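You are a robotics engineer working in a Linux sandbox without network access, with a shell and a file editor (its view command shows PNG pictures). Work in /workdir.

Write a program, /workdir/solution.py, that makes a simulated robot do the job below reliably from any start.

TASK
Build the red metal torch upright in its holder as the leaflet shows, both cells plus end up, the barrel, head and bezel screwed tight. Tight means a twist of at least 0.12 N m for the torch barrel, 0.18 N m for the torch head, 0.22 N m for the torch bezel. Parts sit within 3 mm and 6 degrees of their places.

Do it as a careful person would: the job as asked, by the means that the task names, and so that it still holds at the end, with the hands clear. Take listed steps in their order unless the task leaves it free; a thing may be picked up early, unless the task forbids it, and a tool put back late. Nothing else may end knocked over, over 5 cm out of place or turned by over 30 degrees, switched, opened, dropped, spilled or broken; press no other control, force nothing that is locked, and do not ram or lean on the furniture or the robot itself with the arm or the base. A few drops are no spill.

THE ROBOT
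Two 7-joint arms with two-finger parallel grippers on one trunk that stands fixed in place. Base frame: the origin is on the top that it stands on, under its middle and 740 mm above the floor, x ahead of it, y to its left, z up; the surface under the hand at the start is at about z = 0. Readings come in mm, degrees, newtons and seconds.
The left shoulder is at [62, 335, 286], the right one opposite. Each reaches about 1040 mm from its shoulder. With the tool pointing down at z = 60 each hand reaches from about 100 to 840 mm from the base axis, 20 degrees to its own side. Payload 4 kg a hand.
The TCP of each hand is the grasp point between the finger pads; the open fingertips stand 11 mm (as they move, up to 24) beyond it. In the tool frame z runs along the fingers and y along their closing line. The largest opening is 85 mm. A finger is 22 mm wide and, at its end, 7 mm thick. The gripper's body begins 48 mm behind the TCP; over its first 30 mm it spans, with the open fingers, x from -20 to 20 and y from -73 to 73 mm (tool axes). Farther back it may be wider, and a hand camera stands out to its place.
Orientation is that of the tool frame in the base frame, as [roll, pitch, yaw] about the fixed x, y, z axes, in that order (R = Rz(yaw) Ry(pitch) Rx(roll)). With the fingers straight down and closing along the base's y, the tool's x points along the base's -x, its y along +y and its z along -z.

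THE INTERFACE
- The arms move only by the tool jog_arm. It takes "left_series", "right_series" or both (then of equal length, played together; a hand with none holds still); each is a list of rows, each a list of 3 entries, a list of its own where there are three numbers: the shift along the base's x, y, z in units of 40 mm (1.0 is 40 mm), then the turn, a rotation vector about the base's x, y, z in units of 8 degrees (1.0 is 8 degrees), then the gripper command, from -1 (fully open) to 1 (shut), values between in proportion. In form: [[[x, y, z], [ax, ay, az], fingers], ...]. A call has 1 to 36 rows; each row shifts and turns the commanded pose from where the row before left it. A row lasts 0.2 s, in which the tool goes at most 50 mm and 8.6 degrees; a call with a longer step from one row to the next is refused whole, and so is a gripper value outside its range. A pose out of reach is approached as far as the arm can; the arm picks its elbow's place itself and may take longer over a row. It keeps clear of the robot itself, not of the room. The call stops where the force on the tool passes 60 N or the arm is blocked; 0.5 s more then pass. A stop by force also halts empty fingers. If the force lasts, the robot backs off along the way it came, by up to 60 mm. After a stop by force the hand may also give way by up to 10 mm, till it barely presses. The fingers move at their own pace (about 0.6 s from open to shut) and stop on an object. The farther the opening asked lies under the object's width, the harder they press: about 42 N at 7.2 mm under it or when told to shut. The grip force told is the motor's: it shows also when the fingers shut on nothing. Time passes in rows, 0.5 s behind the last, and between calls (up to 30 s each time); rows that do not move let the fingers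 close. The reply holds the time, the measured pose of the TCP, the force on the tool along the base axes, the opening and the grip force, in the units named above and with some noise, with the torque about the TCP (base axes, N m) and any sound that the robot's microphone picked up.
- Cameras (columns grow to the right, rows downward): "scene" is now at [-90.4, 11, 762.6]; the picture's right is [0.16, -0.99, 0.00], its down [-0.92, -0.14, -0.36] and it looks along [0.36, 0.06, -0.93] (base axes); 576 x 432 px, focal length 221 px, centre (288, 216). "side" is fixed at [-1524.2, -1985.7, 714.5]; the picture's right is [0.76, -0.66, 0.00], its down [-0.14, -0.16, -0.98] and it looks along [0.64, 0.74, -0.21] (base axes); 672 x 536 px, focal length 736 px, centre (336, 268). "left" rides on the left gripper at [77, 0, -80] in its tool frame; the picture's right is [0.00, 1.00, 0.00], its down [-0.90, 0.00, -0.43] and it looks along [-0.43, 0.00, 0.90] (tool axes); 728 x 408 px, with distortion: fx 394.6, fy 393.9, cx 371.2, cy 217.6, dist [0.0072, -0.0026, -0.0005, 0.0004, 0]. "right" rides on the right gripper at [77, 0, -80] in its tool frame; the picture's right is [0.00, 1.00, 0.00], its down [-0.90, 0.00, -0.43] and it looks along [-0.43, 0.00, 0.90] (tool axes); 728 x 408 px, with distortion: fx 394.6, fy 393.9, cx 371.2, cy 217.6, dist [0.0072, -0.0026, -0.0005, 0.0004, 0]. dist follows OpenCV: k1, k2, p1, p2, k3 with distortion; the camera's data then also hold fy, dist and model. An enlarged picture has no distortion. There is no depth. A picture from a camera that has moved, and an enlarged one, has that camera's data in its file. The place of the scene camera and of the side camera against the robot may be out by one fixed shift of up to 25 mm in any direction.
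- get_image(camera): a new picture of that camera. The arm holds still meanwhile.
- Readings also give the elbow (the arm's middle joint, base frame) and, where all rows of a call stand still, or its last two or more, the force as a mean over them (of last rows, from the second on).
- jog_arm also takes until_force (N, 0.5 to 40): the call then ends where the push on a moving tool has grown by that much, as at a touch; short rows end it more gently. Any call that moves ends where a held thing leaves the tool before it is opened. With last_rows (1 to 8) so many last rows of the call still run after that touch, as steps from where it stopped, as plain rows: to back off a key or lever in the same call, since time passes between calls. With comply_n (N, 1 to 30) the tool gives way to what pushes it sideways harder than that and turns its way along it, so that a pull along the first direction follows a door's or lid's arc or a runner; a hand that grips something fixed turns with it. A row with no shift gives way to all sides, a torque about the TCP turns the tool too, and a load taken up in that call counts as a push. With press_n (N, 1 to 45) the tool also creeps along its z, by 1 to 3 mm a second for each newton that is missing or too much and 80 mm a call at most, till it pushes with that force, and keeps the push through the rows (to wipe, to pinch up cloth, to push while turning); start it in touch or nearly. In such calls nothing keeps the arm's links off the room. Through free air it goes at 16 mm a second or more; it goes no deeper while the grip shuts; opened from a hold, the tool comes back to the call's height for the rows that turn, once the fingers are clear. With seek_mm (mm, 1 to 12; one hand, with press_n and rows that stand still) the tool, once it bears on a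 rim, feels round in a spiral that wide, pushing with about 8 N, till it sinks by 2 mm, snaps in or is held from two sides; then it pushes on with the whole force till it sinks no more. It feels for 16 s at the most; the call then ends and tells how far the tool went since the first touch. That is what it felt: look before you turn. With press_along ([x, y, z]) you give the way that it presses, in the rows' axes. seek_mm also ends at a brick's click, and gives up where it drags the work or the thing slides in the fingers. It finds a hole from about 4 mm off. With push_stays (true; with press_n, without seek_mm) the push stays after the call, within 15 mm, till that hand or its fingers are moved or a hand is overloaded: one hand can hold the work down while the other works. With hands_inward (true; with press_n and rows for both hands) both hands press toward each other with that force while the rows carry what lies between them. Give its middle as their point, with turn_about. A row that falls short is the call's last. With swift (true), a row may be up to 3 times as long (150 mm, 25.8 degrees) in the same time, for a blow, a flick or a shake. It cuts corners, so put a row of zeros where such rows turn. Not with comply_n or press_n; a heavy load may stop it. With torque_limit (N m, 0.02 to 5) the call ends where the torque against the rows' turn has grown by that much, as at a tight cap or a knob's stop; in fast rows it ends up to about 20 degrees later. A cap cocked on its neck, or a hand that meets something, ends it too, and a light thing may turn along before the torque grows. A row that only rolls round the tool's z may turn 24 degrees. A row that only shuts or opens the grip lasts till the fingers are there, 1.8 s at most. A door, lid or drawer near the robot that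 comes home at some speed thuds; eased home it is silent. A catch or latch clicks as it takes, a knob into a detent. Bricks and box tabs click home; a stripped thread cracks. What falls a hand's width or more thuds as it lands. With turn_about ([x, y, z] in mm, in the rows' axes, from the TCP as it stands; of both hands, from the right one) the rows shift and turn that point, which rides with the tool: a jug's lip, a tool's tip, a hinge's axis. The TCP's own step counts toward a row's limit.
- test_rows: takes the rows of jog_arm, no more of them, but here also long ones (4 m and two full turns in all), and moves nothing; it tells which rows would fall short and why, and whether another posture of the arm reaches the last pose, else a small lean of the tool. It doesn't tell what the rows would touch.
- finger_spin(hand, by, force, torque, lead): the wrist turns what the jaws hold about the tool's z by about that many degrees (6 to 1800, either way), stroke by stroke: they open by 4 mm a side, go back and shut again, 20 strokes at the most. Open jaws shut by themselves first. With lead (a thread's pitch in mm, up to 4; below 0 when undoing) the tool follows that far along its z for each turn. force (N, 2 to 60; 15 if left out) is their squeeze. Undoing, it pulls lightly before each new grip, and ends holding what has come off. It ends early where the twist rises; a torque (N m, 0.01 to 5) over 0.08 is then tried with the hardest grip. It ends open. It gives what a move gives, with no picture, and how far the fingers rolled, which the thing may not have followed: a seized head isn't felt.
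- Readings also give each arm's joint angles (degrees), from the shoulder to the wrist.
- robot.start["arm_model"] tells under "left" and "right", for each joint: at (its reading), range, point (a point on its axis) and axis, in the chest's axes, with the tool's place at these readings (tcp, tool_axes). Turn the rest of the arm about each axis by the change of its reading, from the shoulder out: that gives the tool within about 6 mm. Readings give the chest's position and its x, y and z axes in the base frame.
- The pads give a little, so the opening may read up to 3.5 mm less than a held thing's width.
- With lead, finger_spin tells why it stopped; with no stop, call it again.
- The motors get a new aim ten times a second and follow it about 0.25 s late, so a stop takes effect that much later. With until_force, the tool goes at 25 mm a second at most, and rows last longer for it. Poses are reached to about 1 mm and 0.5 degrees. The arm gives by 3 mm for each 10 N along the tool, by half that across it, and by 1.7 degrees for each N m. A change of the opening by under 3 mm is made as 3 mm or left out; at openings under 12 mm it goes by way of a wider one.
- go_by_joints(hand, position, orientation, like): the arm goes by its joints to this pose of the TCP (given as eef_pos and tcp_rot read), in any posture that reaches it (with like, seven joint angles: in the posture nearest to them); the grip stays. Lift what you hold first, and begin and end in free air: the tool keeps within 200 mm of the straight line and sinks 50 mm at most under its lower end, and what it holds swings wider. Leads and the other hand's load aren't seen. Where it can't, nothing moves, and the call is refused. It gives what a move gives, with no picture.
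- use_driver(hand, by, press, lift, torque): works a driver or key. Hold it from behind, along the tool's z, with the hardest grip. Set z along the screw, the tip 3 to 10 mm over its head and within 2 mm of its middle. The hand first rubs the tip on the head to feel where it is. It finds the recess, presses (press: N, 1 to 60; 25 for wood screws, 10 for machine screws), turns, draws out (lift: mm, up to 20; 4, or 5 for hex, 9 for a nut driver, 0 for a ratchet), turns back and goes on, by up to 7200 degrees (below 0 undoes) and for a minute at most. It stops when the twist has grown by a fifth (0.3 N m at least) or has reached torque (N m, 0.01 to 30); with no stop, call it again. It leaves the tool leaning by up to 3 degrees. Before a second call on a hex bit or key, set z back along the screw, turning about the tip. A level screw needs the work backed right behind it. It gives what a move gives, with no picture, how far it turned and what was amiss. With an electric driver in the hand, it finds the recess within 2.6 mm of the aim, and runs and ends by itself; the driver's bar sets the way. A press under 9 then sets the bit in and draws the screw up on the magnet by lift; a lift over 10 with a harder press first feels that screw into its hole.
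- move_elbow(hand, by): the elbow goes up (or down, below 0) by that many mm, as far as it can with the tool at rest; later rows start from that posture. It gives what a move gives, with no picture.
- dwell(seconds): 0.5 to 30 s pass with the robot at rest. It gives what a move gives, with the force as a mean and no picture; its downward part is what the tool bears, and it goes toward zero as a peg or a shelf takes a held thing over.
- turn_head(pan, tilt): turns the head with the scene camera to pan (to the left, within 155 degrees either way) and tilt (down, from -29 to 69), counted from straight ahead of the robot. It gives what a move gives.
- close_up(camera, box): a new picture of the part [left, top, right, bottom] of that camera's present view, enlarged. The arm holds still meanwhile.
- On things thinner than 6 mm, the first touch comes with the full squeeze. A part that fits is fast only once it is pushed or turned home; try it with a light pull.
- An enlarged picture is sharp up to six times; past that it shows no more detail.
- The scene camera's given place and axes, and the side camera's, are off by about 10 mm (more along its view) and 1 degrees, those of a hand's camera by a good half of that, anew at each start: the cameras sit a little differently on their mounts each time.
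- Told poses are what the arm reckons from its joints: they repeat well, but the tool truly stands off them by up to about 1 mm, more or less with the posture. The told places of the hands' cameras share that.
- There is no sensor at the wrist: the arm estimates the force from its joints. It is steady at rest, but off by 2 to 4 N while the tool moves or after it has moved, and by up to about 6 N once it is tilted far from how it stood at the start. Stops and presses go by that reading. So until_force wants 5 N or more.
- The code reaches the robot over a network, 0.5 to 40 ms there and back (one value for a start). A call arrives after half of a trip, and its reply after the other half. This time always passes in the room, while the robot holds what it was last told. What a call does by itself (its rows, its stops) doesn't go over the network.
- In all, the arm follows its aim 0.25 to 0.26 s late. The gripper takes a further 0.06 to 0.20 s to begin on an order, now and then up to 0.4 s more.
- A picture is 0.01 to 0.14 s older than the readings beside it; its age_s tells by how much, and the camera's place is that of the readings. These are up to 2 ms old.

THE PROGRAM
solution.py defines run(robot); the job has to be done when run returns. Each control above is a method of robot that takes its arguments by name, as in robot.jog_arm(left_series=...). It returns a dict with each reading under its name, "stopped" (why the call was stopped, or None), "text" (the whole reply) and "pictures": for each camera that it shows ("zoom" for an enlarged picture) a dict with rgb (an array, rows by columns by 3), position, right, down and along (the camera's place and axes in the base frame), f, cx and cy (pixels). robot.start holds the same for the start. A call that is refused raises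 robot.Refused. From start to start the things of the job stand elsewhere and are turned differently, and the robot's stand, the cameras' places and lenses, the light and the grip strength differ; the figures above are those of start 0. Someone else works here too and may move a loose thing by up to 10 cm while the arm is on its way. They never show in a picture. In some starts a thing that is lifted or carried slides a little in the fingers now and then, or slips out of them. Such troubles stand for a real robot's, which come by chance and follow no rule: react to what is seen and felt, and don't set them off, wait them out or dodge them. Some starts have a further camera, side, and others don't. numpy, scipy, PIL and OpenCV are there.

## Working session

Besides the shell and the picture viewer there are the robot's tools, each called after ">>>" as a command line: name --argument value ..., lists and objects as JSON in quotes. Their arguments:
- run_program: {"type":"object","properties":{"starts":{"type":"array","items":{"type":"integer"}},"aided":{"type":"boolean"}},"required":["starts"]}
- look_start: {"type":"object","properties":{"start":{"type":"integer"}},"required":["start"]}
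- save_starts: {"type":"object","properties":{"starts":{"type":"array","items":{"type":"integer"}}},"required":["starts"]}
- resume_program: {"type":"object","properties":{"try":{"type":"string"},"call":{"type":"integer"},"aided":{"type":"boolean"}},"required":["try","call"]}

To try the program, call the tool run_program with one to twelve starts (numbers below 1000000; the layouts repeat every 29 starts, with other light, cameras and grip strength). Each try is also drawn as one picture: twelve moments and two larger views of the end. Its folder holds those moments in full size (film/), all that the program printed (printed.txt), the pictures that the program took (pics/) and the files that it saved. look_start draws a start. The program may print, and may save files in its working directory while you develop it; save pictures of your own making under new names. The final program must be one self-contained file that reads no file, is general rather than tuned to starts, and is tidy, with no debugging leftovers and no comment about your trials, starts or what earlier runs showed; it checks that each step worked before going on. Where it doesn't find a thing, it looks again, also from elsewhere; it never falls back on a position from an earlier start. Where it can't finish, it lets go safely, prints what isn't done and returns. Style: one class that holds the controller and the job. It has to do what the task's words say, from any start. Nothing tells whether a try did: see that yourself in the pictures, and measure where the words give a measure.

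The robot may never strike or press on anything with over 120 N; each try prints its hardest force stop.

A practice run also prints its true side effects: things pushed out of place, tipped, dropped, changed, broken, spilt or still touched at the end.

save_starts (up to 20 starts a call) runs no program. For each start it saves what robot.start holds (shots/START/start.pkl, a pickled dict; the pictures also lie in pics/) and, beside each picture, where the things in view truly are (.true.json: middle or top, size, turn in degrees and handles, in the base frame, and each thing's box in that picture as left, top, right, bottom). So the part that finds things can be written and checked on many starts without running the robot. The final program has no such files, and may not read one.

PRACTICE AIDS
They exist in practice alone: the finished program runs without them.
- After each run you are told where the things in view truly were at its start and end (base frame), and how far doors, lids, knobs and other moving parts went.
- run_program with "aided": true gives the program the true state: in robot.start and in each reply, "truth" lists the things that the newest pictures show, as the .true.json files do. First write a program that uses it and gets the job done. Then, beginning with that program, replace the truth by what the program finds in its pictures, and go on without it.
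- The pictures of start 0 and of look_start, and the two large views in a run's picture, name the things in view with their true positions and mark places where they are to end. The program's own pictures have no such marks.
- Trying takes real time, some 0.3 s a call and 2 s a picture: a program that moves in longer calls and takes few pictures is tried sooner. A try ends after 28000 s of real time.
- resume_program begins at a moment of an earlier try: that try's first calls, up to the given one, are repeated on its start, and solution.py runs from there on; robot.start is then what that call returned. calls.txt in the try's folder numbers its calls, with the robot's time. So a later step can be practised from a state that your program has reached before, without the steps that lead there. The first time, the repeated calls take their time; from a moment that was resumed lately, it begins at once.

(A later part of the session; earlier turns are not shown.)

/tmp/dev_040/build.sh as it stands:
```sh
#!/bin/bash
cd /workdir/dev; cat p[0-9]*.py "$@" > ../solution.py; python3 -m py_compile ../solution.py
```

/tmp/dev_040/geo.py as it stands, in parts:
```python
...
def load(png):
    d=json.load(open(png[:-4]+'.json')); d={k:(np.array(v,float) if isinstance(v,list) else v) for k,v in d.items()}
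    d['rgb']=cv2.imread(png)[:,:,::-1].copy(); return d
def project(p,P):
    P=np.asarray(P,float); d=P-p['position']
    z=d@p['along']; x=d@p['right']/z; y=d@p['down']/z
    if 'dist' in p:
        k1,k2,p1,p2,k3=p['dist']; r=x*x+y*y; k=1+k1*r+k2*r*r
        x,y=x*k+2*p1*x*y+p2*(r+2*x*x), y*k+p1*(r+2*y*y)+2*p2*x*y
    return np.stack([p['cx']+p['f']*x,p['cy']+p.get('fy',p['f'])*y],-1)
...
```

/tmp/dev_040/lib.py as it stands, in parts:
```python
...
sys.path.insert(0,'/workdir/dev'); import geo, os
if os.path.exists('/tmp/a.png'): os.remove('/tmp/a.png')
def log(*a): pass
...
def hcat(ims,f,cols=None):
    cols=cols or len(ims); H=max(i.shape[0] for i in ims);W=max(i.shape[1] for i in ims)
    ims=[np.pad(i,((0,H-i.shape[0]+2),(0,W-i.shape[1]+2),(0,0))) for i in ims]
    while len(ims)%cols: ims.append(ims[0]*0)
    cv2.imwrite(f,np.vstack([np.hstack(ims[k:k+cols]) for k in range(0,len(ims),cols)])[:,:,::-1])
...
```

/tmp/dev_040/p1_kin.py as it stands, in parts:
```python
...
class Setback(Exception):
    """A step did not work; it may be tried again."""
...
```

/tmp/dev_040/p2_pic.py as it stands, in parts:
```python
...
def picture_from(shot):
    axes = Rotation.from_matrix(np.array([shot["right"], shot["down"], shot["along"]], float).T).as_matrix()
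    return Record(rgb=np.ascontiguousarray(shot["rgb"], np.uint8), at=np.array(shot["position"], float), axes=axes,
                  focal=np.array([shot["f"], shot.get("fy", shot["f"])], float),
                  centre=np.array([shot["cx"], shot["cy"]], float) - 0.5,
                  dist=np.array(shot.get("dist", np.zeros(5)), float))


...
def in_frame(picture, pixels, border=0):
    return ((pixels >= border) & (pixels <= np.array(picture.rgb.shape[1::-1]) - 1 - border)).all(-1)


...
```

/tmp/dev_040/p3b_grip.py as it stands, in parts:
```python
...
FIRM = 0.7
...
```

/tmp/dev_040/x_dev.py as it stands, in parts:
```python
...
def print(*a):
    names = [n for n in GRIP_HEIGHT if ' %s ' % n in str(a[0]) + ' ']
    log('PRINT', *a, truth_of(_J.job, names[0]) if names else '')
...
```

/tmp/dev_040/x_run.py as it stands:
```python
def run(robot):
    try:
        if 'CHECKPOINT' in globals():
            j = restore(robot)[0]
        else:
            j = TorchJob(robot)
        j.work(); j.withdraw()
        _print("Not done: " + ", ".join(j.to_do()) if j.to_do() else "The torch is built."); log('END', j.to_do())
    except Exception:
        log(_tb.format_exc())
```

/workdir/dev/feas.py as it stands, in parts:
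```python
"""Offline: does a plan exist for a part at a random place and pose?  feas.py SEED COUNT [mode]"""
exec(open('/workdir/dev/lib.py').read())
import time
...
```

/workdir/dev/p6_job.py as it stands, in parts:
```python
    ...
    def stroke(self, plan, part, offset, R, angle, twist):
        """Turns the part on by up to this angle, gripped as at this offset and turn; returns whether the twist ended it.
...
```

>>> run_program --starts '[154,155,156,157,158,159,160,161,162,163,164,165]'

```text
start 154: the program ran to its end; ended at 1281 s after 811 calls; force stops 0; side effects: none; picture: runs/040_start154/film.png
truly, at the start (base frame, mm): tail cap middle [98.0, 124.0, 16.0], turned -122.0 degrees; round cell middle [21.0, 101.0, 25.0], turned -99.0 degrees; round cell middle [111.0, 195.0, 25.0], turned -81.0 degrees; led holder middle [67.0, -210.0, 7.0], turned 50.0 degrees; wide reflector middle [264.0, -30.0, 12.0], turned -73.0 degrees; round lens middle [340.0, -226.0, 5.0], turned -134.0 degrees; torch barrel middle [277.0, 245.0, 16.0], turned -36.0 degrees; torch head middle [336.0, 132.0, 21.0], turned 150.0 degrees; torch bezel middle [264.0, -182.0, 10.0], turned -83.0 degrees; leaflet middle [492.0, -43.0, 133.0], turned -92.0 degrees; reflector carton middle [535.0, 315.0, 60.0], turned -88.0 degrees; barrel peg middle [245.0, 130.0, 14.0], turned -90.0 degrees
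truly, at the end (base frame, mm): tail cap middle [175.0, -20.0, 24.0], turned -152.0 degrees; round cell middle [175.0, -21.0, 114.0], turned -119.0 degrees; round cell middle [175.0, -20.0, 64.0], turned -118.0 degrees; led holder middle [175.0, -20.0, 147.0], turned 48.0 degrees; wide reflector middle [175.0, -20.0, 169.0], turned -79.0 degrees; round lens middle [175.0, -20.0, 180.0], turned -170.0 degrees; torch barrel middle [175.0, -20.0, 88.0], turned 56.0 degrees; torch head middle [175.0, -20.0, 156.0], turned 126.0 degrees; torch bezel middle [175.0, -20.0, 178.0], turned -127.0 degrees
the barrel has moved
the barrel is down and tight after 1370 degrees
the head is down and tight after 1367 degrees
the bezel is down and tight after 1328 degrees
The torch is built.

start 155: the program ran to its end; ended at 1327 s after 842 calls; force stops 0; side effects: none; picture: runs/040_start155/film.png
truly, at the start (base frame, mm): tail cap middle [178.0, -149.0, 16.0], turned 69.0 degrees; round cell middle [125.0, 163.0, 25.0], turned -5.0 degrees; round cell middle [315.0, 120.0, 25.0], turned -109.0 degrees; led holder middle [93.0, 65.0, 7.0], turned 116.0 degrees; wide reflector middle [281.0, -65.0, 12.0], turned -118.0 degrees; round lens middle [319.0, -168.0, 5.0], turned 105.0 degrees; torch barrel middle [118.0, -134.0, 16.0], turned -158.0 degrees; torch head middle [284.0, 35.0, 21.0], turned -21.0 degrees; torch bezel middle [229.0, -266.0, 10.0], turned 52.0 degrees; leaflet middle [518.0, -25.0, 133.0], turned -90.0 degrees; lens carton middle [540.0, -370.0, 45.0], turned -93.0 degrees; barrel peg middle [245.0, 130.0, 14.0], turned -90.0 degrees; reflector carton middle [535.0, 315.0, 60.0], turned -88.0 degrees; leaflet middle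 [494.0, -720.0, 133.0], turned -90.0 degrees; thumb nut middle [175.0, -673.0, 123.0], turned -90.0 degrees
truly, at the end (base frame, mm): tail cap middle [175.0, -20.0, 24.0], turned 149.0 degrees; round cell middle [175.0, -19.0, 114.0], turned -6.0 degrees; round cell middle [175.0, -20.0, 64.0], turned -119.0 degrees; led holder middle [174.0, -19.0, 147.0], turned 107.0 degrees; wide reflector middle [175.0, -20.0, 169.0], turned -91.0 degrees; round lens middle [175.0, -20.0, 180.0], turned 136.0 degrees; torch barrel middle [175.0, -20.0, 88.0], turned 14.0 degrees; torch head middle [175.0, -20.0, 156.0], turned -55.0 degrees; torch bezel middle [175.0, -20.0, 178.0], turned -2.0 degrees
no clear way for the left arm
no clear way for the left arm
no clear way for the left arm
no clear way for the left arm
the barrel is down and tight after 1346 degrees
the head is down and tight after 1246 degrees
the lens does not sit in the fingers as it should
the bezel is down and tight after 1177 degrees
The torch is built.

start 156: the program ran to its end; ended at 1262 s after 854 calls; force stops 0; side effects: none; picture: runs/040_start156/film.png
truly, at the start (base frame, mm): tail cap middle [75.0, 60.0, 16.0], turned 91.0 degrees; round cell middle [43.0, 239.0, 25.0], turned -65.0 degrees; round cell middle [110.0, 159.0, 25.0], turned -84.0 degrees; led holder middle [87.0, -87.0, 7.0], turned 71.0 degrees; wide reflector middle [343.0, -71.0, 12.0], turned 131.0 degrees; round lens middle [293.0, -192.0, 5.0], turned 161.0 degrees; torch barrel middle [391.0, 99.0, 16.0], turned 163.0 degrees; torch head middle [261.0, 15.0, 21.0], turned -65.0 degrees; torch bezel middle [226.0, -312.0, 10.0], turned -26.0 degrees; lens carton middle [540.0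, -370.0, 45.0], turned -93.0 degrees; leaflet middle [506.0, -41.0, 133.0], turned -93.0 degrees; reflector carton middle [535.0, 315.0, 60.0], turned -88.0 degrees; barrel peg middle [259.0, 123.0, 14.0], turned -65.0 degrees
truly, at the end (base frame, mm): tail cap middle [175.0, -20.0, 24.0], turned 29.0 degrees; round cell middle [175.0, -21.0, 64.0], turned 37.0 degrees; round cell middle [175.0, -21.0, 114.0], turned -106.0 degrees; led holder middle [175.0, -21.0, 147.0], turned 90.0 degrees; wide reflector middle [175.0, -20.0, 169.0], turned 96.0 degrees; round lens middle [176.0, -20.0, 180.0], turned 122.0 degrees; torch barrel middle [175.0, -20.0, 88.0], turned 16.0 degrees; torch head middle [175.0, -20.0, 156.0], turned -88.0 degrees; torch bezel middle [175.0, -20.0, 178.0], turned -86.0 degrees
there is less room round the cap than it seemed
the barrel is down and tight after 1352 degrees
the cell does not go into its place
the cell is not where it was
the head is down and tight after 1262 degrees
the bezel is down and tight after 1185 degrees
The torch is built.

start 157: the program ran to its end; ended at 1638 s after 1127 calls; force stops 0; side effects: none; picture: runs/040_start157/film.png
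truly, at the start (base frame, mm): tail cap middle [47.0, 639.0, 16.0], turned 26.0 degrees; round cell middle [117.0, 660.0, 25.0], turned -104.0 degrees; round cell middle [210.0, 663.0, 25.0], turned -178.0 degrees; led holder middle [40.0, 104.0, 7.0], turned 110.0 degrees; wide reflector middle [158.0, 120.0, 12.0], turned -166.0 degrees; round lens middle [130.0, 204.0, 5.0], turned -157.0 degrees; torch barrel middle [264.0, 196.0, 16.0], turned 164.0 degrees; torch head middle [294.0, 400.0, 21.0], turned -168.0 degrees; torch bezel middle [221.0, 35.0, 10.0], turned -28.0 degrees; leaflet middle [458.0, 377.0, 133.0], turned -86.0 degrees; lens carton middle [540.0, 30.0, 45.0], turned -93.0 degrees; barrel peg middle [245.0, 530.0, 14.0], turned -90.0 degrees; reflector carton middle [535.0, 715.0, 60.0], turned -88.0 degrees; burnt module middle [245.0, -160.0, 20.0], turned -70.0 degrees; thumb nut middle [175.0, -273.0, 123.0], turned -90.0 degrees; leaflet middle [494.0, -320.0, 133.0], turned -90.0 degrees
truly, at the end (base frame, mm): tail cap middle [175.0, 380.0, 24.0], turned -152.0 degrees; round cell middle [175.0, 379.0, 114.0], turned -109.0 degrees; round cell middle [175.0, 380.0, 64.0], turned -158.0 degrees; led holder middle [175.0, 380.0, 147.0], turned 55.0 degrees; wide reflector middle [175.0, 380.0, 169.0], turned -107.0 degrees; round lens middle [175.0, 380.0, 180.0], turned -66.0 degrees; torch barrel middle [175.0, 380.0, 88.0], turned -61.0 degrees; torch head middle [175.0, 380.0, 156.0], turned 138.0 degrees; torch bezel middle [175.0, 380.0, 178.0], turned -6.0 degrees
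the barrel is down and tight after 1507 degrees
go_by_joints was refused: it found no way there; nothing moved
go_by_joints was refused: it found no way there; nothing moved
go_by_joints was refused: it found no way there; nothing moved
the left arm is not let through
the arm has no room left to turn the head
the arm has no room left to turn the head
the arm has no room left to turn the head
the arm has no room left to turn the head
the head is down and tight after 1387 degrees
the lens has slid in the fingers
the arm has no room left to turn the bezel
the arm has no room left to turn the bezel
the arm has no room left to turn the bezel
the arm has no room left to turn the bezel
the arm has no room left to turn the bezel
the arm has no room left to turn the bezel
the arm has no room left to turn the bezel
the arm has no room left to turn the bezel
the arm has no room left to turn the bezel
the bezel is down and tight after 1645 degrees
The torch is built.

start 158: the program ran to its end; ended at 1300 s after 849 calls; force stops 0; side effects: none; picture: runs/040_start158/film.png
truly, at the start (base frame, mm): tail cap middle [14.0, 229.0, 16.0], turned -170.0 degrees; round cell middle [129.0, 195.0, 25.0], turned 101.0 degrees; round cell middle [272.0, 53.0, 25.0], turned -150.0 degrees; led holder middle [16.0, -219.0, 7.0], turned 39.0 degrees; wide reflector middle [146.0, -163.0, 12.0], turned 47.0 degrees; round lens middle [280.0, -69.0, 5.0], turned -138.0 degrees; torch barrel middle [250.0, 235.0, 16.0], turned 154.0 degrees; torch head middle [224.0, -200.0, 21.0], turned 109.0 degrees; torch bezel middle [289.0, -351.0, 10.0], turned -67.0 degrees; leaflet middle [497.0, -53.0, 133.0], turned -89.0 degrees; reflector carton middle [535.0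, 315.0, 60.0], turned -88.0 degrees; lens carton middle [540.0, -370.0, 45.0], turned -93.0 degrees; barrel peg middle [245.0, 130.0, 14.0], turned -90.0 degrees
truly, at the end (base frame, mm): tail cap middle [175.0, -20.0, 24.0], turned 32.0 degrees; round cell middle [175.0, -20.0, 64.0], turned 74.0 degrees; round cell middle [175.0, -20.0, 114.0], turned -152.0 degrees; led holder middle [175.0, -21.0, 147.0], turned 31.0 degrees; wide reflector middle [175.0, -20.0, 169.0], turned 43.0 degrees; round lens middle [175.0, -20.0, 180.0], turned -154.0 degrees; torch barrel middle [175.0, -20.0, 88.0], turned -130.0 degrees; torch head middle [175.0, -20.0, 156.0], turned 64.0 degrees; torch bezel middle [175.0, -20.0, 178.0], turned -142.0 degrees
the cap has slid in the fingers
the barrel is down and tight after 1322 degrees
the head is down and tight after 1212 degrees
the bezel is down and tight after 1164 degrees
The torch is built.

start 159: the program ran to its end; ended at 1446 s after 891 calls; force stops 0; side effects: none; picture: runs/040_start159/film.png
truly, at the start (base frame, mm): tail cap middle [314.0, -314.0, 16.0], turned -52.0 degrees; round cell middle [277.0, -528.0, 25.0], turned 107.0 degrees; round cell middle [197.0, -596.0, 25.0], turned 162.0 degrees; led holder middle [302.0, -167.0, 7.0], turned 95.0 degrees; wide reflector middle [205.0, -187.0, 12.0], turned -37.0 degrees; round lens middle [133.0, 38.0, 5.0], turned -75.0 degrees; torch barrel middle [23.0, -190.0, 16.0], turned -78.0 degrees; torch head middle [188.0, -438.0, 21.0], turned -167.0 degrees; torch bezel middle [115.0, -120.0, 10.0], turned 174.0 degrees; barrel peg middle [105.0, -480.0, 14.0], turned 90.0 degrees
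truly, at the end (base frame, mm): tail cap middle [175.0, -330.0, 24.0], turned -91.0 degrees; round cell middle [175.0, -330.0, 64.0], turned -136.0 degrees; round cell middle [175.0, -331.0, 114.0], turned -51.0 degrees; led holder middle [175.0, -330.0, 147.0], turned 145.0 degrees; wide reflector middle [175.0, -330.0, 169.0], turned -24.0 degrees; round lens middle [175.0, -330.0, 180.0], turned -59.0 degrees; torch barrel middle [175.0, -330.0, 88.0], turned 175.0 degrees; torch head middle [175.0, -330.0, 156.0], turned -176.0 degrees; torch bezel middle [175.0, -330.0, 178.0], turned 146.0 degrees
the barrel is not where it was
the barrel has slid in the fingers
the barrel is not where it was
the barrel is down and tight after 1385 degrees
the head is down and tight after 1219 degrees
the bezel is down and tight after 1152 degrees
The torch is built.

start 160: the program ran to its end; ended at 1423 s after 904 calls; force stops 0; side effects: none; picture: runs/040_start160/film.png
truly, at the start (base frame, mm): tail cap middle [302.0, 2.0, 16.0], turned 48.0 degrees; round cell middle [70.0, 207.0, 25.0], turned 171.0 degrees; round cell middle [284.0, 203.0, 25.0], turned -86.0 degrees; led holder middle [90.0, -26.0, 7.0], turned -127.0 degrees; wide reflector middle [18.0, -127.0, 12.0], turned 12.0 degrees; round lens middle [209.0, -291.0, 5.0], turned 175.0 degrees; torch barrel middle [193.0, 104.0, 20.0], turned 91.0 degrees; torch head middle [324.0, -80.0, 21.0], turned -81.0 degrees; torch bezel middle [207.0, -125.0, 10.0], turned -175.0 degrees; leaflet middle [494.0, 4.0, 133.0], turned -92.0 degrees; reflector carton middle [535.0, 365.0, 60.0], turned -88.0 degrees; lens carton middle [540.0, -320.0, 45.0], turned -93.0 degrees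; barrel peg middle [254.0, 131.0, 14.0], turned -78.0 degrees
truly, at the end (base frame, mm): tail cap middle [175.0, 30.0, 24.0], turned 29.0 degrees; round cell middle [175.0, 31.0, 64.0], turned -176.0 degrees; round cell middle [175.0, 30.0, 114.0], turned -58.0 degrees; led holder middle [175.0, 31.0, 147.0], turned -84.0 degrees; wide reflector middle [175.0, 30.0, 169.0], turned 18.0 degrees; round lens middle [175.0, 30.0, 180.0], turned -171.0 degrees; torch barrel middle [175.0, 30.0, 88.0], turned -155.0 degrees; torch head middle [175.0, 30.0, 156.0], turned -82.0 degrees; torch bezel middle [175.0, 30.0, 178.0], turned 147.0 degrees
the barrel is down and tight after 1354 degrees
the head has slid in the fingers
the head is down and tight after 1284 degrees
the bezel is down and tight after 1217 degrees
The torch is built.

start 161: the program ran to its end; ended at 1467 s after 945 calls; force stops 0; side effects: none; picture: runs/040_start161/film.png
truly, at the start (base frame, mm): tail cap middle [356.0, -47.0, 16.0], turned 4.0 degrees; round cell middle [3.0, 85.0, 25.0], turned -51.0 degrees; round cell middle [179.0, 225.0, 25.0], turned -76.0 degrees; led holder middle [-8.0, -201.0, 7.0], turned 125.0 degrees; wide reflector middle [334.0, -124.0, 12.0], turned 6.0 degrees; round lens middle [98.0, -90.0, 5.0], turned 40.0 degrees; torch barrel middle [111.0, 200.0, 16.0], turned 48.0 degrees; torch head middle [322.0, -310.0, 21.0], turned -12.0 degrees; torch bezel middle [186.0, -153.0, 10.0], turned 35.0 degrees; leaflet middle [502.0, -43.0, 133.0], turned -94.0 degrees; reflector carton middle [535.0, 315.0, 60.0], turned -88.0 degrees; barrel peg middle [245.0, 130.0, 14.0], turned -90.0 degrees; lens carton middle [540.0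, -370.0, 45.0], turned -93.0 degrees
truly, at the end (base frame, mm): tail cap middle [175.0, -20.0, 24.0], turned -32.0 degrees; round cell middle [175.0, -20.0, 114.0], turned -148.0 degrees; round cell middle [175.0, -19.0, 64.0], turned -118.0 degrees; led holder middle [175.0, -20.0, 147.0], turned 155.0 degrees; wide reflector middle [175.0, -20.0, 169.0], turned -24.0 degrees; round lens middle [175.0, -20.0, 180.0], turned 75.0 degrees; torch barrel middle [175.0, -20.0, 88.0], turned 27.0 degrees; torch head middle [175.0, -20.0, 156.0], turned -87.0 degrees; torch bezel middle [175.0, -20.0, 178.0], turned -4.0 degrees
the cap has slipped out of the fingers
the barrel is down and tight after 1483 degrees
the head is down and tight after 1332 degrees
the lens has slid in the fingers
the bezel is down and tight after 1380 degrees
The torch is built.

start 162: the program ran to its end; ended at 1202 s after 801 calls; force stops 0; side effects: none; picture: runs/040_start162/film.png
truly, at the start (base frame, mm): tail cap middle [190.0, 381.0, 16.0], turned 180.0 degrees; round cell middle [91.0, 759.0, 25.0], turned -100.0 degrees; round cell middle [173.0, 719.0, 25.0], turned -55.0 degrees; led holder middle [55.0, 433.0, 7.0], turned -152.0 degrees; wide reflector middle [47.0, 596.0, 12.0], turned 121.0 degrees; round lens middle [166.0, 201.0, 5.0], turned 141.0 degrees; torch barrel middle [312.0, 544.0, 16.0], turned -136.0 degrees; torch head middle [324.0, 736.0, 21.0], turned -41.0 degrees; torch bezel middle [318.0, 446.0, 10.0], turned -88.0 degrees; thumb nut middle [175.0, -73.0, 123.0], turned -90.0 degrees; leaflet middle [494.0, -120.0, 133.0], turned -90.0 degrees; lantern hood middle [175.0, -120.0, 120.0], turned -90.0 degrees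; burnt module middle [245.0, 40.0, 20.0], turned -70.0 degrees; barrel peg middle [245.0, 730.0, 14.0], turned -90.0 degrees; thumb nut middle [175.0, -167.0, 123.0], turned -90.0 degrees; lantern globe middle [175.0, -120.0, 78.0], turned -90.0 degrees
truly, at the end (base frame, mm): tail cap middle [175.0, 580.0, 24.0], turned -93.0 degrees; round cell middle [175.0, 581.0, 114.0], turned -116.0 degrees; round cell middle [175.0, 579.0, 64.0], turned -51.0 degrees; led holder middle [175.0, 579.0, 147.0], turned 104.0 degrees; wide reflector middle [175.0, 580.0, 169.0], turned 81.0 degrees; round lens middle [175.0, 580.0, 180.0], turned 145.0 degrees; torch head middle [175.0, 580.0, 156.0], turned -44.0 degrees; torch bezel middle [175.0, 580.0, 178.0], turned -109.0 degrees
the barrel is down and tight after 1375 degrees
the head is down and tight after 1299 degrees
the bezel is down and tight after 1214 degrees
The torch is built.

start 163: the program ran to its end; ended at 1270 s after 836 calls; force stops 0; side effects: none; picture: runs/040_start163/film.png
truly, at the start (base frame, mm): tail cap middle [206.0, -116.0, 16.0], turned -161.0 degrees; round cell middle [120.0, 172.0, 25.0], turned 132.0 degrees; round cell middle [86.0, 232.0, 25.0], turned -63.0 degrees; led holder middle [93.0, 37.0, 7.0], turned 36.0 degrees; wide reflector middle [274.0, -366.0, 12.0], turned -166.0 degrees; round lens middle [98.0, -99.0, 5.0], turned -82.0 degrees; torch barrel middle [290.0, 227.0, 16.0], turned -61.0 degrees; torch head middle [294.0, -18.0, 21.0], turned 68.0 degrees; torch bezel middle [305.0, -184.0, 10.0], turned -139.0 degrees; lens carton middle [540.0, -370.0, 45.0], turned -93.0 degrees; leaflet middle [463.0, -47.0, 133.0],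 turned -88.0 degrees; reflector carton middle [535.0, 315.0, 60.0], turned -88.0 degrees; barrel peg middle [245.0, 130.0, 14.0], turned -90.0 degrees
truly, at the end (base frame, mm): tail cap middle [175.0, -20.0, 24.0], turned -148.0 degrees; round cell middle [176.0, -20.0, 64.0], turned 135.0 degrees; round cell middle [175.0, -20.0, 114.0], turned -35.0 degrees; led holder middle [175.0, -20.0, 147.0], turned -8.0 degrees; wide reflector middle [175.0, -20.0, 169.0], turned 120.0 degrees; round lens middle [175.0, -20.0, 180.0], turned -78.0 degrees; torch barrel middle [175.0, -20.0, 88.0], turned 70.0 degrees; torch head middle [175.0, -20.0, 156.0], turned 67.0 degrees; torch bezel middle [175.0, -20.0, 178.0], turned -157.0 degrees
the barrel is down and tight after 1347 degrees
the head is down and tight after 1180 degrees
the bezel has slid in the fingers
the bezel is down and tight after 1165 degrees
The torch is built.

start 164: the program ran to its end; ended at 1197 s after 793 calls; force stops 0; side effects: none; picture: runs/040_start164/film.png
truly, at the start (base frame, mm): tail cap middle [89.0, -148.0, 16.0], turned -27.0 degrees; round cell middle [130.0, 118.0, 25.0], turned -53.0 degrees; round cell middle [243.0, 261.0, 25.0], turned -153.0 degrees; led holder middle [77.0, -228.0, 7.0], turned -6.0 degrees; wide reflector middle [275.0, -27.0, 12.0], turned -119.0 degrees; round lens middle [158.0, -338.0, 5.0], turned -83.0 degrees; torch barrel middle [213.0, 76.0, 16.0], turned 21.0 degrees; torch head middle [323.0, -148.0, 21.0], turned 36.0 degrees; torch bezel middle [294.0, -268.0, 10.0], turned 142.0 degrees; lens carton middle [540.0, -370.0, 45.0], turned -93.0 degrees; leaflet middle [509.0, -17.0, 133.0], turned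 -89.0 degrees; reflector carton middle [535.0, 315.0, 60.0], turned -88.0 degrees; barrel peg middle [246.0, 130.0, 14.0], turned -89.0 degrees
truly, at the end (base frame, mm): tail cap middle [175.0, -20.0, 24.0], turned -33.0 degrees; round cell middle [175.0, -20.0, 114.0], turned -66.0 degrees; round cell middle [176.0, -20.0, 64.0], turned -106.0 degrees; led holder middle [175.0, -20.0, 147.0], turned -9.0 degrees; wide reflector middle [175.0, -20.0, 169.0], turned -132.0 degrees; round lens middle [175.0, -21.0, 180.0], turned -116.0 degrees; torch barrel middle [175.0, -20.0, 88.0], turned 3.0 degrees; torch head middle [175.0, -20.0, 156.0], turned -16.0 degrees; torch bezel middle [175.0, -20.0, 178.0], turned 67.0 degrees
the barrel is down and tight after 1349 degrees
the head is down and tight after 1314 degrees
the bezel is down and tight after 1233 degrees
The torch is built.

start 165: the program ran to its end; ended at 1775 s after 970 calls; force stops 0; side effects: none; picture: runs/040_start165/film.png
truly, at the start (base frame, mm): tail cap middle [43.0, -99.0, 16.0], turned 92.0 degrees; round cell middle [59.0, 185.0, 25.0], turned 131.0 degrees; round cell middle [236.0, 47.0, 25.0], turned 170.0 degrees; led holder middle [84.0, 130.0, 7.0], turned 5.0 degrees; wide reflector middle [299.0, -30.0, 12.0], turned 165.0 degrees; round lens middle [-59.0, -122.0, 5.0], turned 174.0 degrees; torch barrel middle [334.0, -102.0, 16.0], turned 89.0 degrees; torch head middle [-6.0, -254.0, 21.0], turned -106.0 degrees; torch bezel middle [280.0, -245.0, 10.0], turned 169.0 degrees; leaflet middle [466.0, 16.0, 133.0], turned -90.0 degrees; leaflet middle [444.0, -670.0, 133.0], turned -90.0 degrees; lens carton middle [490.0, -320.0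, 45.0], turned -93.0 degrees; reflector carton middle [485.0, 365.0, 60.0], turned -88.0 degrees; thumb nut middle [125.0, -623.0, 123.0], turned -90.0 degrees
truly, at the end (base frame, mm): tail cap middle [125.0, 30.0, 24.0], turned 147.0 degrees; round cell middle [126.0, 30.0, 114.0], turned 76.0 degrees; led holder middle [125.0, 31.0, 147.0], turned 8.0 degrees; wide reflector middle [125.0, 30.0, 169.0], turned -171.0 degrees; round lens middle [126.0, 30.0, 180.0], turned 155.0 degrees; torch barrel middle [125.0, 30.0, 88.0], turned -77.0 degrees; torch head middle [125.0, 30.0, 156.0], turned 166.0 degrees; torch bezel middle [125.0, 30.0, 178.0], turned 173.0 degrees
the barrel is down and tight after 1350 degrees
the right arm was stopped: stopped (right hand): the held thing left the tool; the commanded pose is now the measured one
the right arm was stopped: stopped (right hand): the held thing left the tool; the commanded pose is now the measured one
the right arm was stopped: stopped (right hand): the held thing left the tool; the commanded pose is now the measured one
the right arm was stopped: stopped (right hand): the held thing left the tool; the commanded pose is now the measured one
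the head is down and tight after 1357 degrees
the reflector is not where it was
the bezel is down and tight after 1363 degrees
The torch is built.
```

```bash
cd /workdir; cp solution.py /tmp/final_040.py; ls runs/040_start162 runs/040_start162/film; python3 - <<'E'
import cv2,glob,numpy as np
for s in (162,165):
    im=cv2.imread('/workdir/runs/040_start%d/film.png'%s); print(im.shape)
E
```

```text
runs/040_start162:
calls.txt
film
film.png
pics
printed.txt
solution.py

runs/040_start162/film:
00_0s.png
01_35s.png
02_66s.png
03_147s.png
04_234s.png
05_294s.png
06_411s.png
07_509s.png
08_700s.png
09_962s.png
10_1068s.png
11_1202s.png
(1000, 1280, 3)
(1000, 1280, 3)
```

View /workdir/runs/040_start162/film.png

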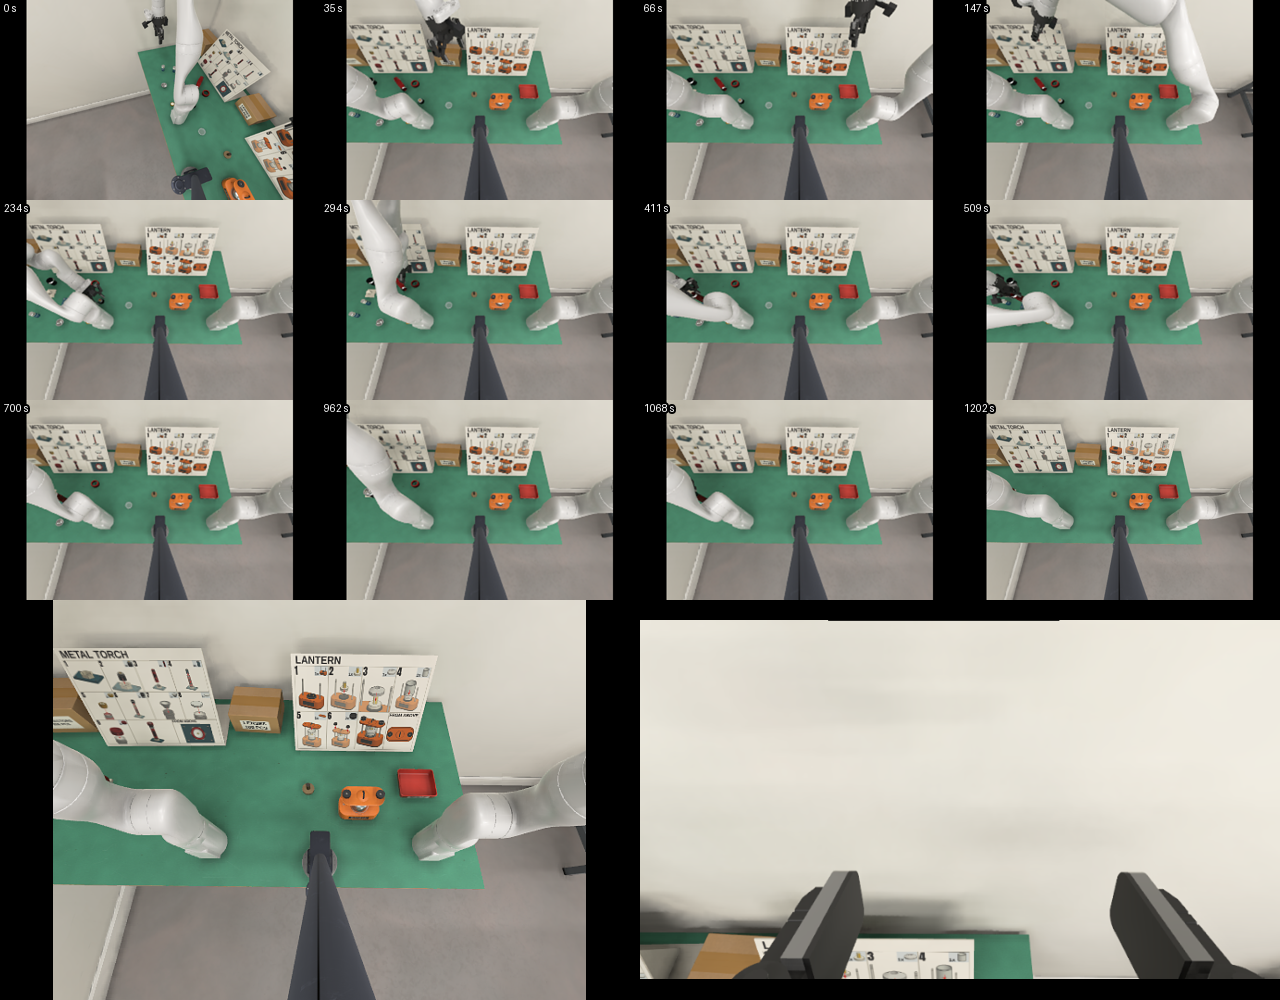

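```bash
cd /workdir; cat > dev/audit.py <<'E'
"""For each run: the hand cameras' enlarged pictures after each cell was put in, and the last one of the torch."""
import sys
exec(open('/workdir/dev/lib.py').read())
def tiles(run, axis, size=130):
    shots=[]
    for f in sorted(glob.glob(run+'/pics/*zoom*.json'),key=lambda f:int(f.split('/')[-1].split('_')[0])):
        d=json.load(open(f)); d['rgb']=cv2.imread(f[:-4]+'png')[:,:,::-1]; shots.append((int(f.split('/')[-1].split('_')[0]),picture_from(d)))
    return shots
if __name__=='__main__':
    run=sys.argv[1]; S=tiles(run,None); print(len(S))
    lo,hi=int(sys.argv[2]),int(sys.argv[3]); ims=[]
    for n,p in S:
        if lo<=n<=hi:
            im=cv2.resize(p.rgb,(200,int(200*p.rgb.shape[0]/p.rgb.shape[1]))); cv2.putText(im,str(n),(2,12),0,.45,(255,255,0)); ims.append(im)
    hcat(ims,'/tmp/a.png',8)
E
ls runs/040_start156/pics | grep png | sort -n | tr '\n' ' '; grep -c . runs/040_start156/calls.txt
```

```text
000_left.png 000_right.png 000_scene.png 000_side.png 002_scene.png 012_left.png 015_left.png 017_left.png 025_right.png 028_right.png 030_right.png 034_right.png 038_zoom.png 042_zoom.png 046_zoom.png 050_zoom.png 054_zoom.png 064_zoom.png 068_zoom.png 071_zoom.png 075_zoom.png 079_zoom.png 089_zoom.png 090_right.png 094_zoom.png 095_right.png 099_zoom.png 106_zoom.png 108_zoom.png 110_zoom.png 111_zoom.png 115_zoom.png 125_zoom.png 133_zoom.png 138_zoom.png 141_zoom.png 148_zoom.png 149_left.png 153_zoom.png 160_zoom.png 162_zoom.png 177_zoom.png 178_left.png 182_zoom.png 189_zoom.png 191_zoom.png 193_zoom.png 194_zoom.png 198_zoom.png 208_zoom.png 211_zoom.png 212_left.png 216_zoom.png 340_zoom.png 344_zoom.png 345_left.png 349_zoom.png 355_zoom.png 357_zoom.png 361_zoom.png 362_zoom.png 366_zoom.png 372_zoom.png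 390_zoom.png 391_left.png 393_zoom.png 395_zoom.png 398_zoom.png 402_zoom.png 403_left.png 407_zoom.png 413_zoom.png 415_zoom.png 417_zoom.png 418_zoom.png 422_zoom.png 432_zoom.png 440_zoom.png 441_right.png 445_zoom.png 451_zoom.png 453_zoom.png 456_zoom.png 457_zoom.png 461_zoom.png 470_zoom.png 479_zoom.png 480_left.png 484_zoom.png 490_zoom.png 492_zoom.png 495_zoom.png 496_zoom.png 500_zoom.png 512_zoom.png 515_zoom.png 516_left.png 521_zoom.png 526_zoom.png 528_zoom.png 530_zoom.png 531_zoom.png 535_zoom.png 544_zoom.png 547_zoom.png 548_left.png 552_zoom.png 675_zoom.png 678_zoom.png 679_left.png 683_zoom.png 689_zoom.png 691_zoom.png 693_zoom.png 694_zoom.png 699_zoom.png 708_zoom.png 711_zoom.png 712_left.png 716_zoom.png 722_zoom.png 724_zoom.png 726_zoom.png 727_zoom.png 731_zoom.png 739_zoom.png 742_zoom.png 743_left.png 748_zoom.png 754_zoom.png 756_zoom.png 759_zoom.png 760_zoom.png 764_zoom.png 773_zoom.png 776_zoom.png 777_left.png 781_zoom.png 904_zoom.png 854
```

```bash
cd /workdir; python3 dev/audit.py runs/040_start156 340 500
```

```text
111
```

View /tmp/a.png

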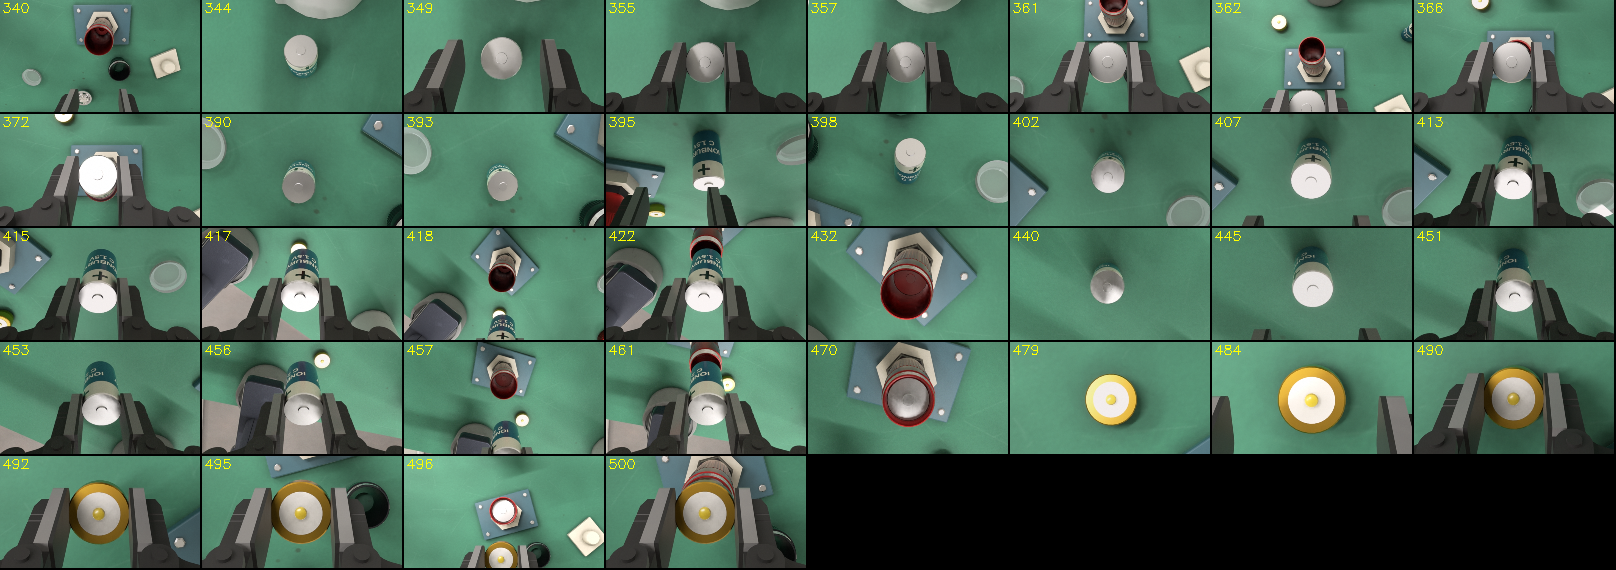

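```bash
cd /workdir; cat > dev/audit.py <<'E'
"""For each run: the pictures just before the cells go in, and the last one of the torch."""
import sys
exec(open('/workdir/dev/lib.py').read())
def row(run, axis):
    S=[]
    for f in sorted(glob.glob(run+'/pics/*zoom*.json'),key=lambda f:int(f.split('/')[-1].split('_')[0])):
        d=json.load(open(f)); d['rgb']=cv2.imread(f[:-4]+'png')[:,:,::-1]; S.append((int(f.split('/')[-1].split('_')[0]),picture_from(d)))
    gaps=np.diff([n for n,_ in S]); first=np.flatnonzero(gaps>40)[0]; out=[]
    def crop(p,point,r,label):
        u=project(p,point); s=75/(p.focal[0]*r/np.linalg.norm(point-p.at))
        im=cv2.warpAffine(p.rgb,np.c_[s*np.eye(2),75-s*u],(150,150)); cv2.putText(im,label,(2,12),0,.4,(255,255,0)); return im
    for k in range(first+1,len(S)-1):
        n,p=S[k]; point=np.r_[axis,195.]
        if gaps[k]>=6 and in_frame(p,project(p,point),30) and np.linalg.norm(p.at-point)<140:
            out.append(crop(p,np.r_[axis,185.],36,'%s@%d'%(run[-3:],n)))
    out=(out+[np.zeros((150,150,3),np.uint8)]*4)[:4]
    return out+[crop(S[-1][1],np.r_[axis,170.],50,run[-3:]+' end')]
ims=[]
for a in sys.argv[2:]:
    s,x,y=a.split(','); ims+=row('/workdir/runs/%s_start%s'%(sys.argv[1],s),np.array([x,y],float))
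hcat(ims,'/tmp/a.png',10)
E
python3 dev/audit.py 040 154,175,-20 155,175,-20 156,175,-20 157,175,380 158,175,-20 159,175,-330 160,175,30 161,175,-20 162,175,580 163,175,-20 164,175,-20 165,125,30
```

```text
(no output)
```

View /tmp/a.png

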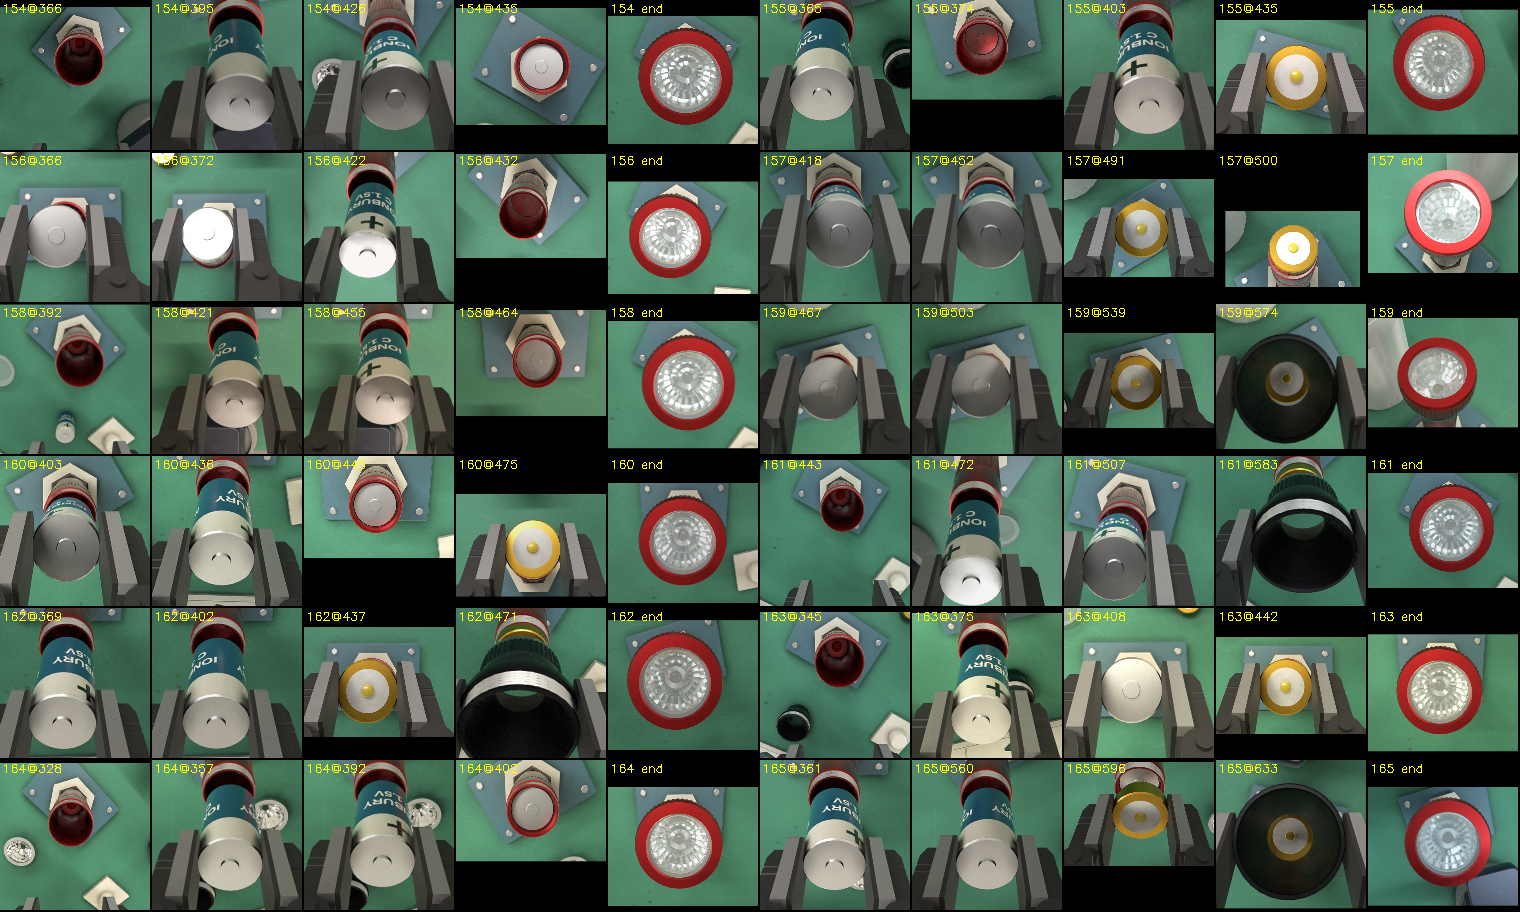

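```bash
cd /workdir; grep -n "def screw" -A 52 dev/p6_job.py; grep -n "turned" dev/p6_job.py | cut -c1-170
```

```text
307:    def screw(self, part):
308-        """Turns the part down its thread till a twist well over what makes it tight has twice stopped the hand.
309-
310-        Firm strokes with fresh grips then draw it up as far as the pads will take it."""
311-        plan = self.plan_strokes(part)
312-        log('strokes', plan.hand, plan.grip.tilt, plan.room, plan.cost, 'REL', thread_truth(self, part))
313-        try:
314-            p, R = self.close_in(plan.hand, part, plan.grip, plan.way, self.stack)
315-        except Setback:
316-            self.doubt_top()
317-            raise
318-        stroke = functools.partial(self.stroke, plan, part, p - part.at, R)
319-        ends, limit = [], max(part.turned, THREAD) + 240
320-        try:
321-            while sum(ends[-3:]) < (2 if part.turned > THREAD + 15 else 3):
322-                if part.turned > limit:
323-                    raise Setback("the %s does not get tight" % part.name)
324-                left = THREAD - 10 - part.turned
325-                ends.append(stroke(np.clip(left, 40, 120), part.twist + (0.3 if left > 30 else 0.2)))
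326-            for _ in range(5):
327-                stroke(50, FIRM)
328-        finally:
329-            self.set_fingers(plan.hand, plan.way.opening)
330-            self.rise(plan.hand, p[2] + plan.way.hover)
331-        self.travel(plan.hand, plan.way.q)
332-        rest = next(step.rest for step in STEPS if step.name == part.name)
333-        home = self.seat(part, rest - THREAD * LEAD / 360)
334-        seen = self.measure(plan.hand, part, 1.5, (1, 3, 3))
335-        log('home?', seen.at - home.at, lean_of(seen))
336-        if not (convincing(seen) and sits_at(seen, home)):
337-            seen = self.study(part, 6)
338-            if not (convincing(seen) and sits_at(seen, home)):
339-                raise Setback("the %s is tight but not seen down in its place" % part.name)
340-        print("the %s is down and tight after %.0f degrees" % (part.name, part.turned))
341-        part.at, part.twist = home.at, 0
342-
343-    # ------------------------------------------------------------ the job
344-
345-    def seat(self, step, height):
346-        return thing_at(step.name, self.holder.at + height * UP, self.holder.R)
347-
348-    def doubt_top(self):
349-        """Counts the top part of the torch as loose again, to be studied, unless it is screwed on."""
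350-        if self.stack[-1] is not self.holder and not self.stack[-1].turned:
351-            self.stack.pop().studied = False
352-
353-    def clear_round(self, thing):
354-        """Clears away a loose part that stands near this one or near the holder; returns whether anything has changed."""
355-        def gap(other):
356-            return min(apart(other, thing), apart(other, self.holder))
357-
358-        near = [other for name in GRIP_HEIGHT for other in self.loose_parts(name) if other is not thing]
359-        for other in sorted((other for other in near if gap(other) < 130), key=gap):
290:        self.turn_round(hand, part, min(back, max(angle - min(ahead, 120 if part.turned else 60), 0)))
298:        left = max(THREAD - part.turned, 0)
300:        part.turned, part.at = part.turned + came, part.at - min(came, left) * LEAD / 360 * UP
304:        log('stroke', back, angle, part.turned, stiff, shut[-14:], held, 'REL', thread_truth(self, part))
319:        ends, limit = [], max(part.turned, THREAD) + 240
321:            while sum(ends[-3:]) < (2 if part.turned > THREAD + 15 else 3):
322:                if part.turned > limit:
324:                left = THREAD - 10 - part.turned
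340:        print("the %s is down and tight after %.0f degrees" % (part.name, part.turned))
350:        if self.stack[-1] is not self.holder and not self.stack[-1].turned:
409:        thing.twist, thing.turned, thing.studied = step.twist, 0, True
428:        self.holder = changed(holder, twist=0, turned=0)
456:            tries, headway = tries + 1, sum(1 + (not part.twist) + min(part.turned / THREAD, 1) for part in self.stack)
```

```bash
cd /workdir; python3 - <<'E'
def sub(f,a,b):
    s=open(f).read(); assert s.count(a)==1,(f,a,s.count(a)); open(f,'w').write(s.replace(a,b))
f='dev/p6_job.py'
sub(f,'while sum(ends[-3:]) < (2','while not part.firm and sum(ends[-3:]) < (2')
sub(f,'''            for _ in range(5):
                stroke(50, FIRM)
''','''            while part.firm < 5:
                stroke(50, FIRM)
                part.firm += 1
''')
sub(f,'''                raise Setback("the %s is tight but''','''                part.firm = 0
                raise Setback("the %s is tight but''')
sub(f,'thing.twist, thing.turned, thing.studied = step.twist, 0, True','thing.twist, thing.turned, thing.firm, thing.studied = step.twist, 0, 0, True')
sub(f,'is down and tight after %.0f degrees"','is down and tight after %.0f degrees of strokes"')
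E
dev/build.sh x_dev.py x_run.py
```

```text
(no output)
```

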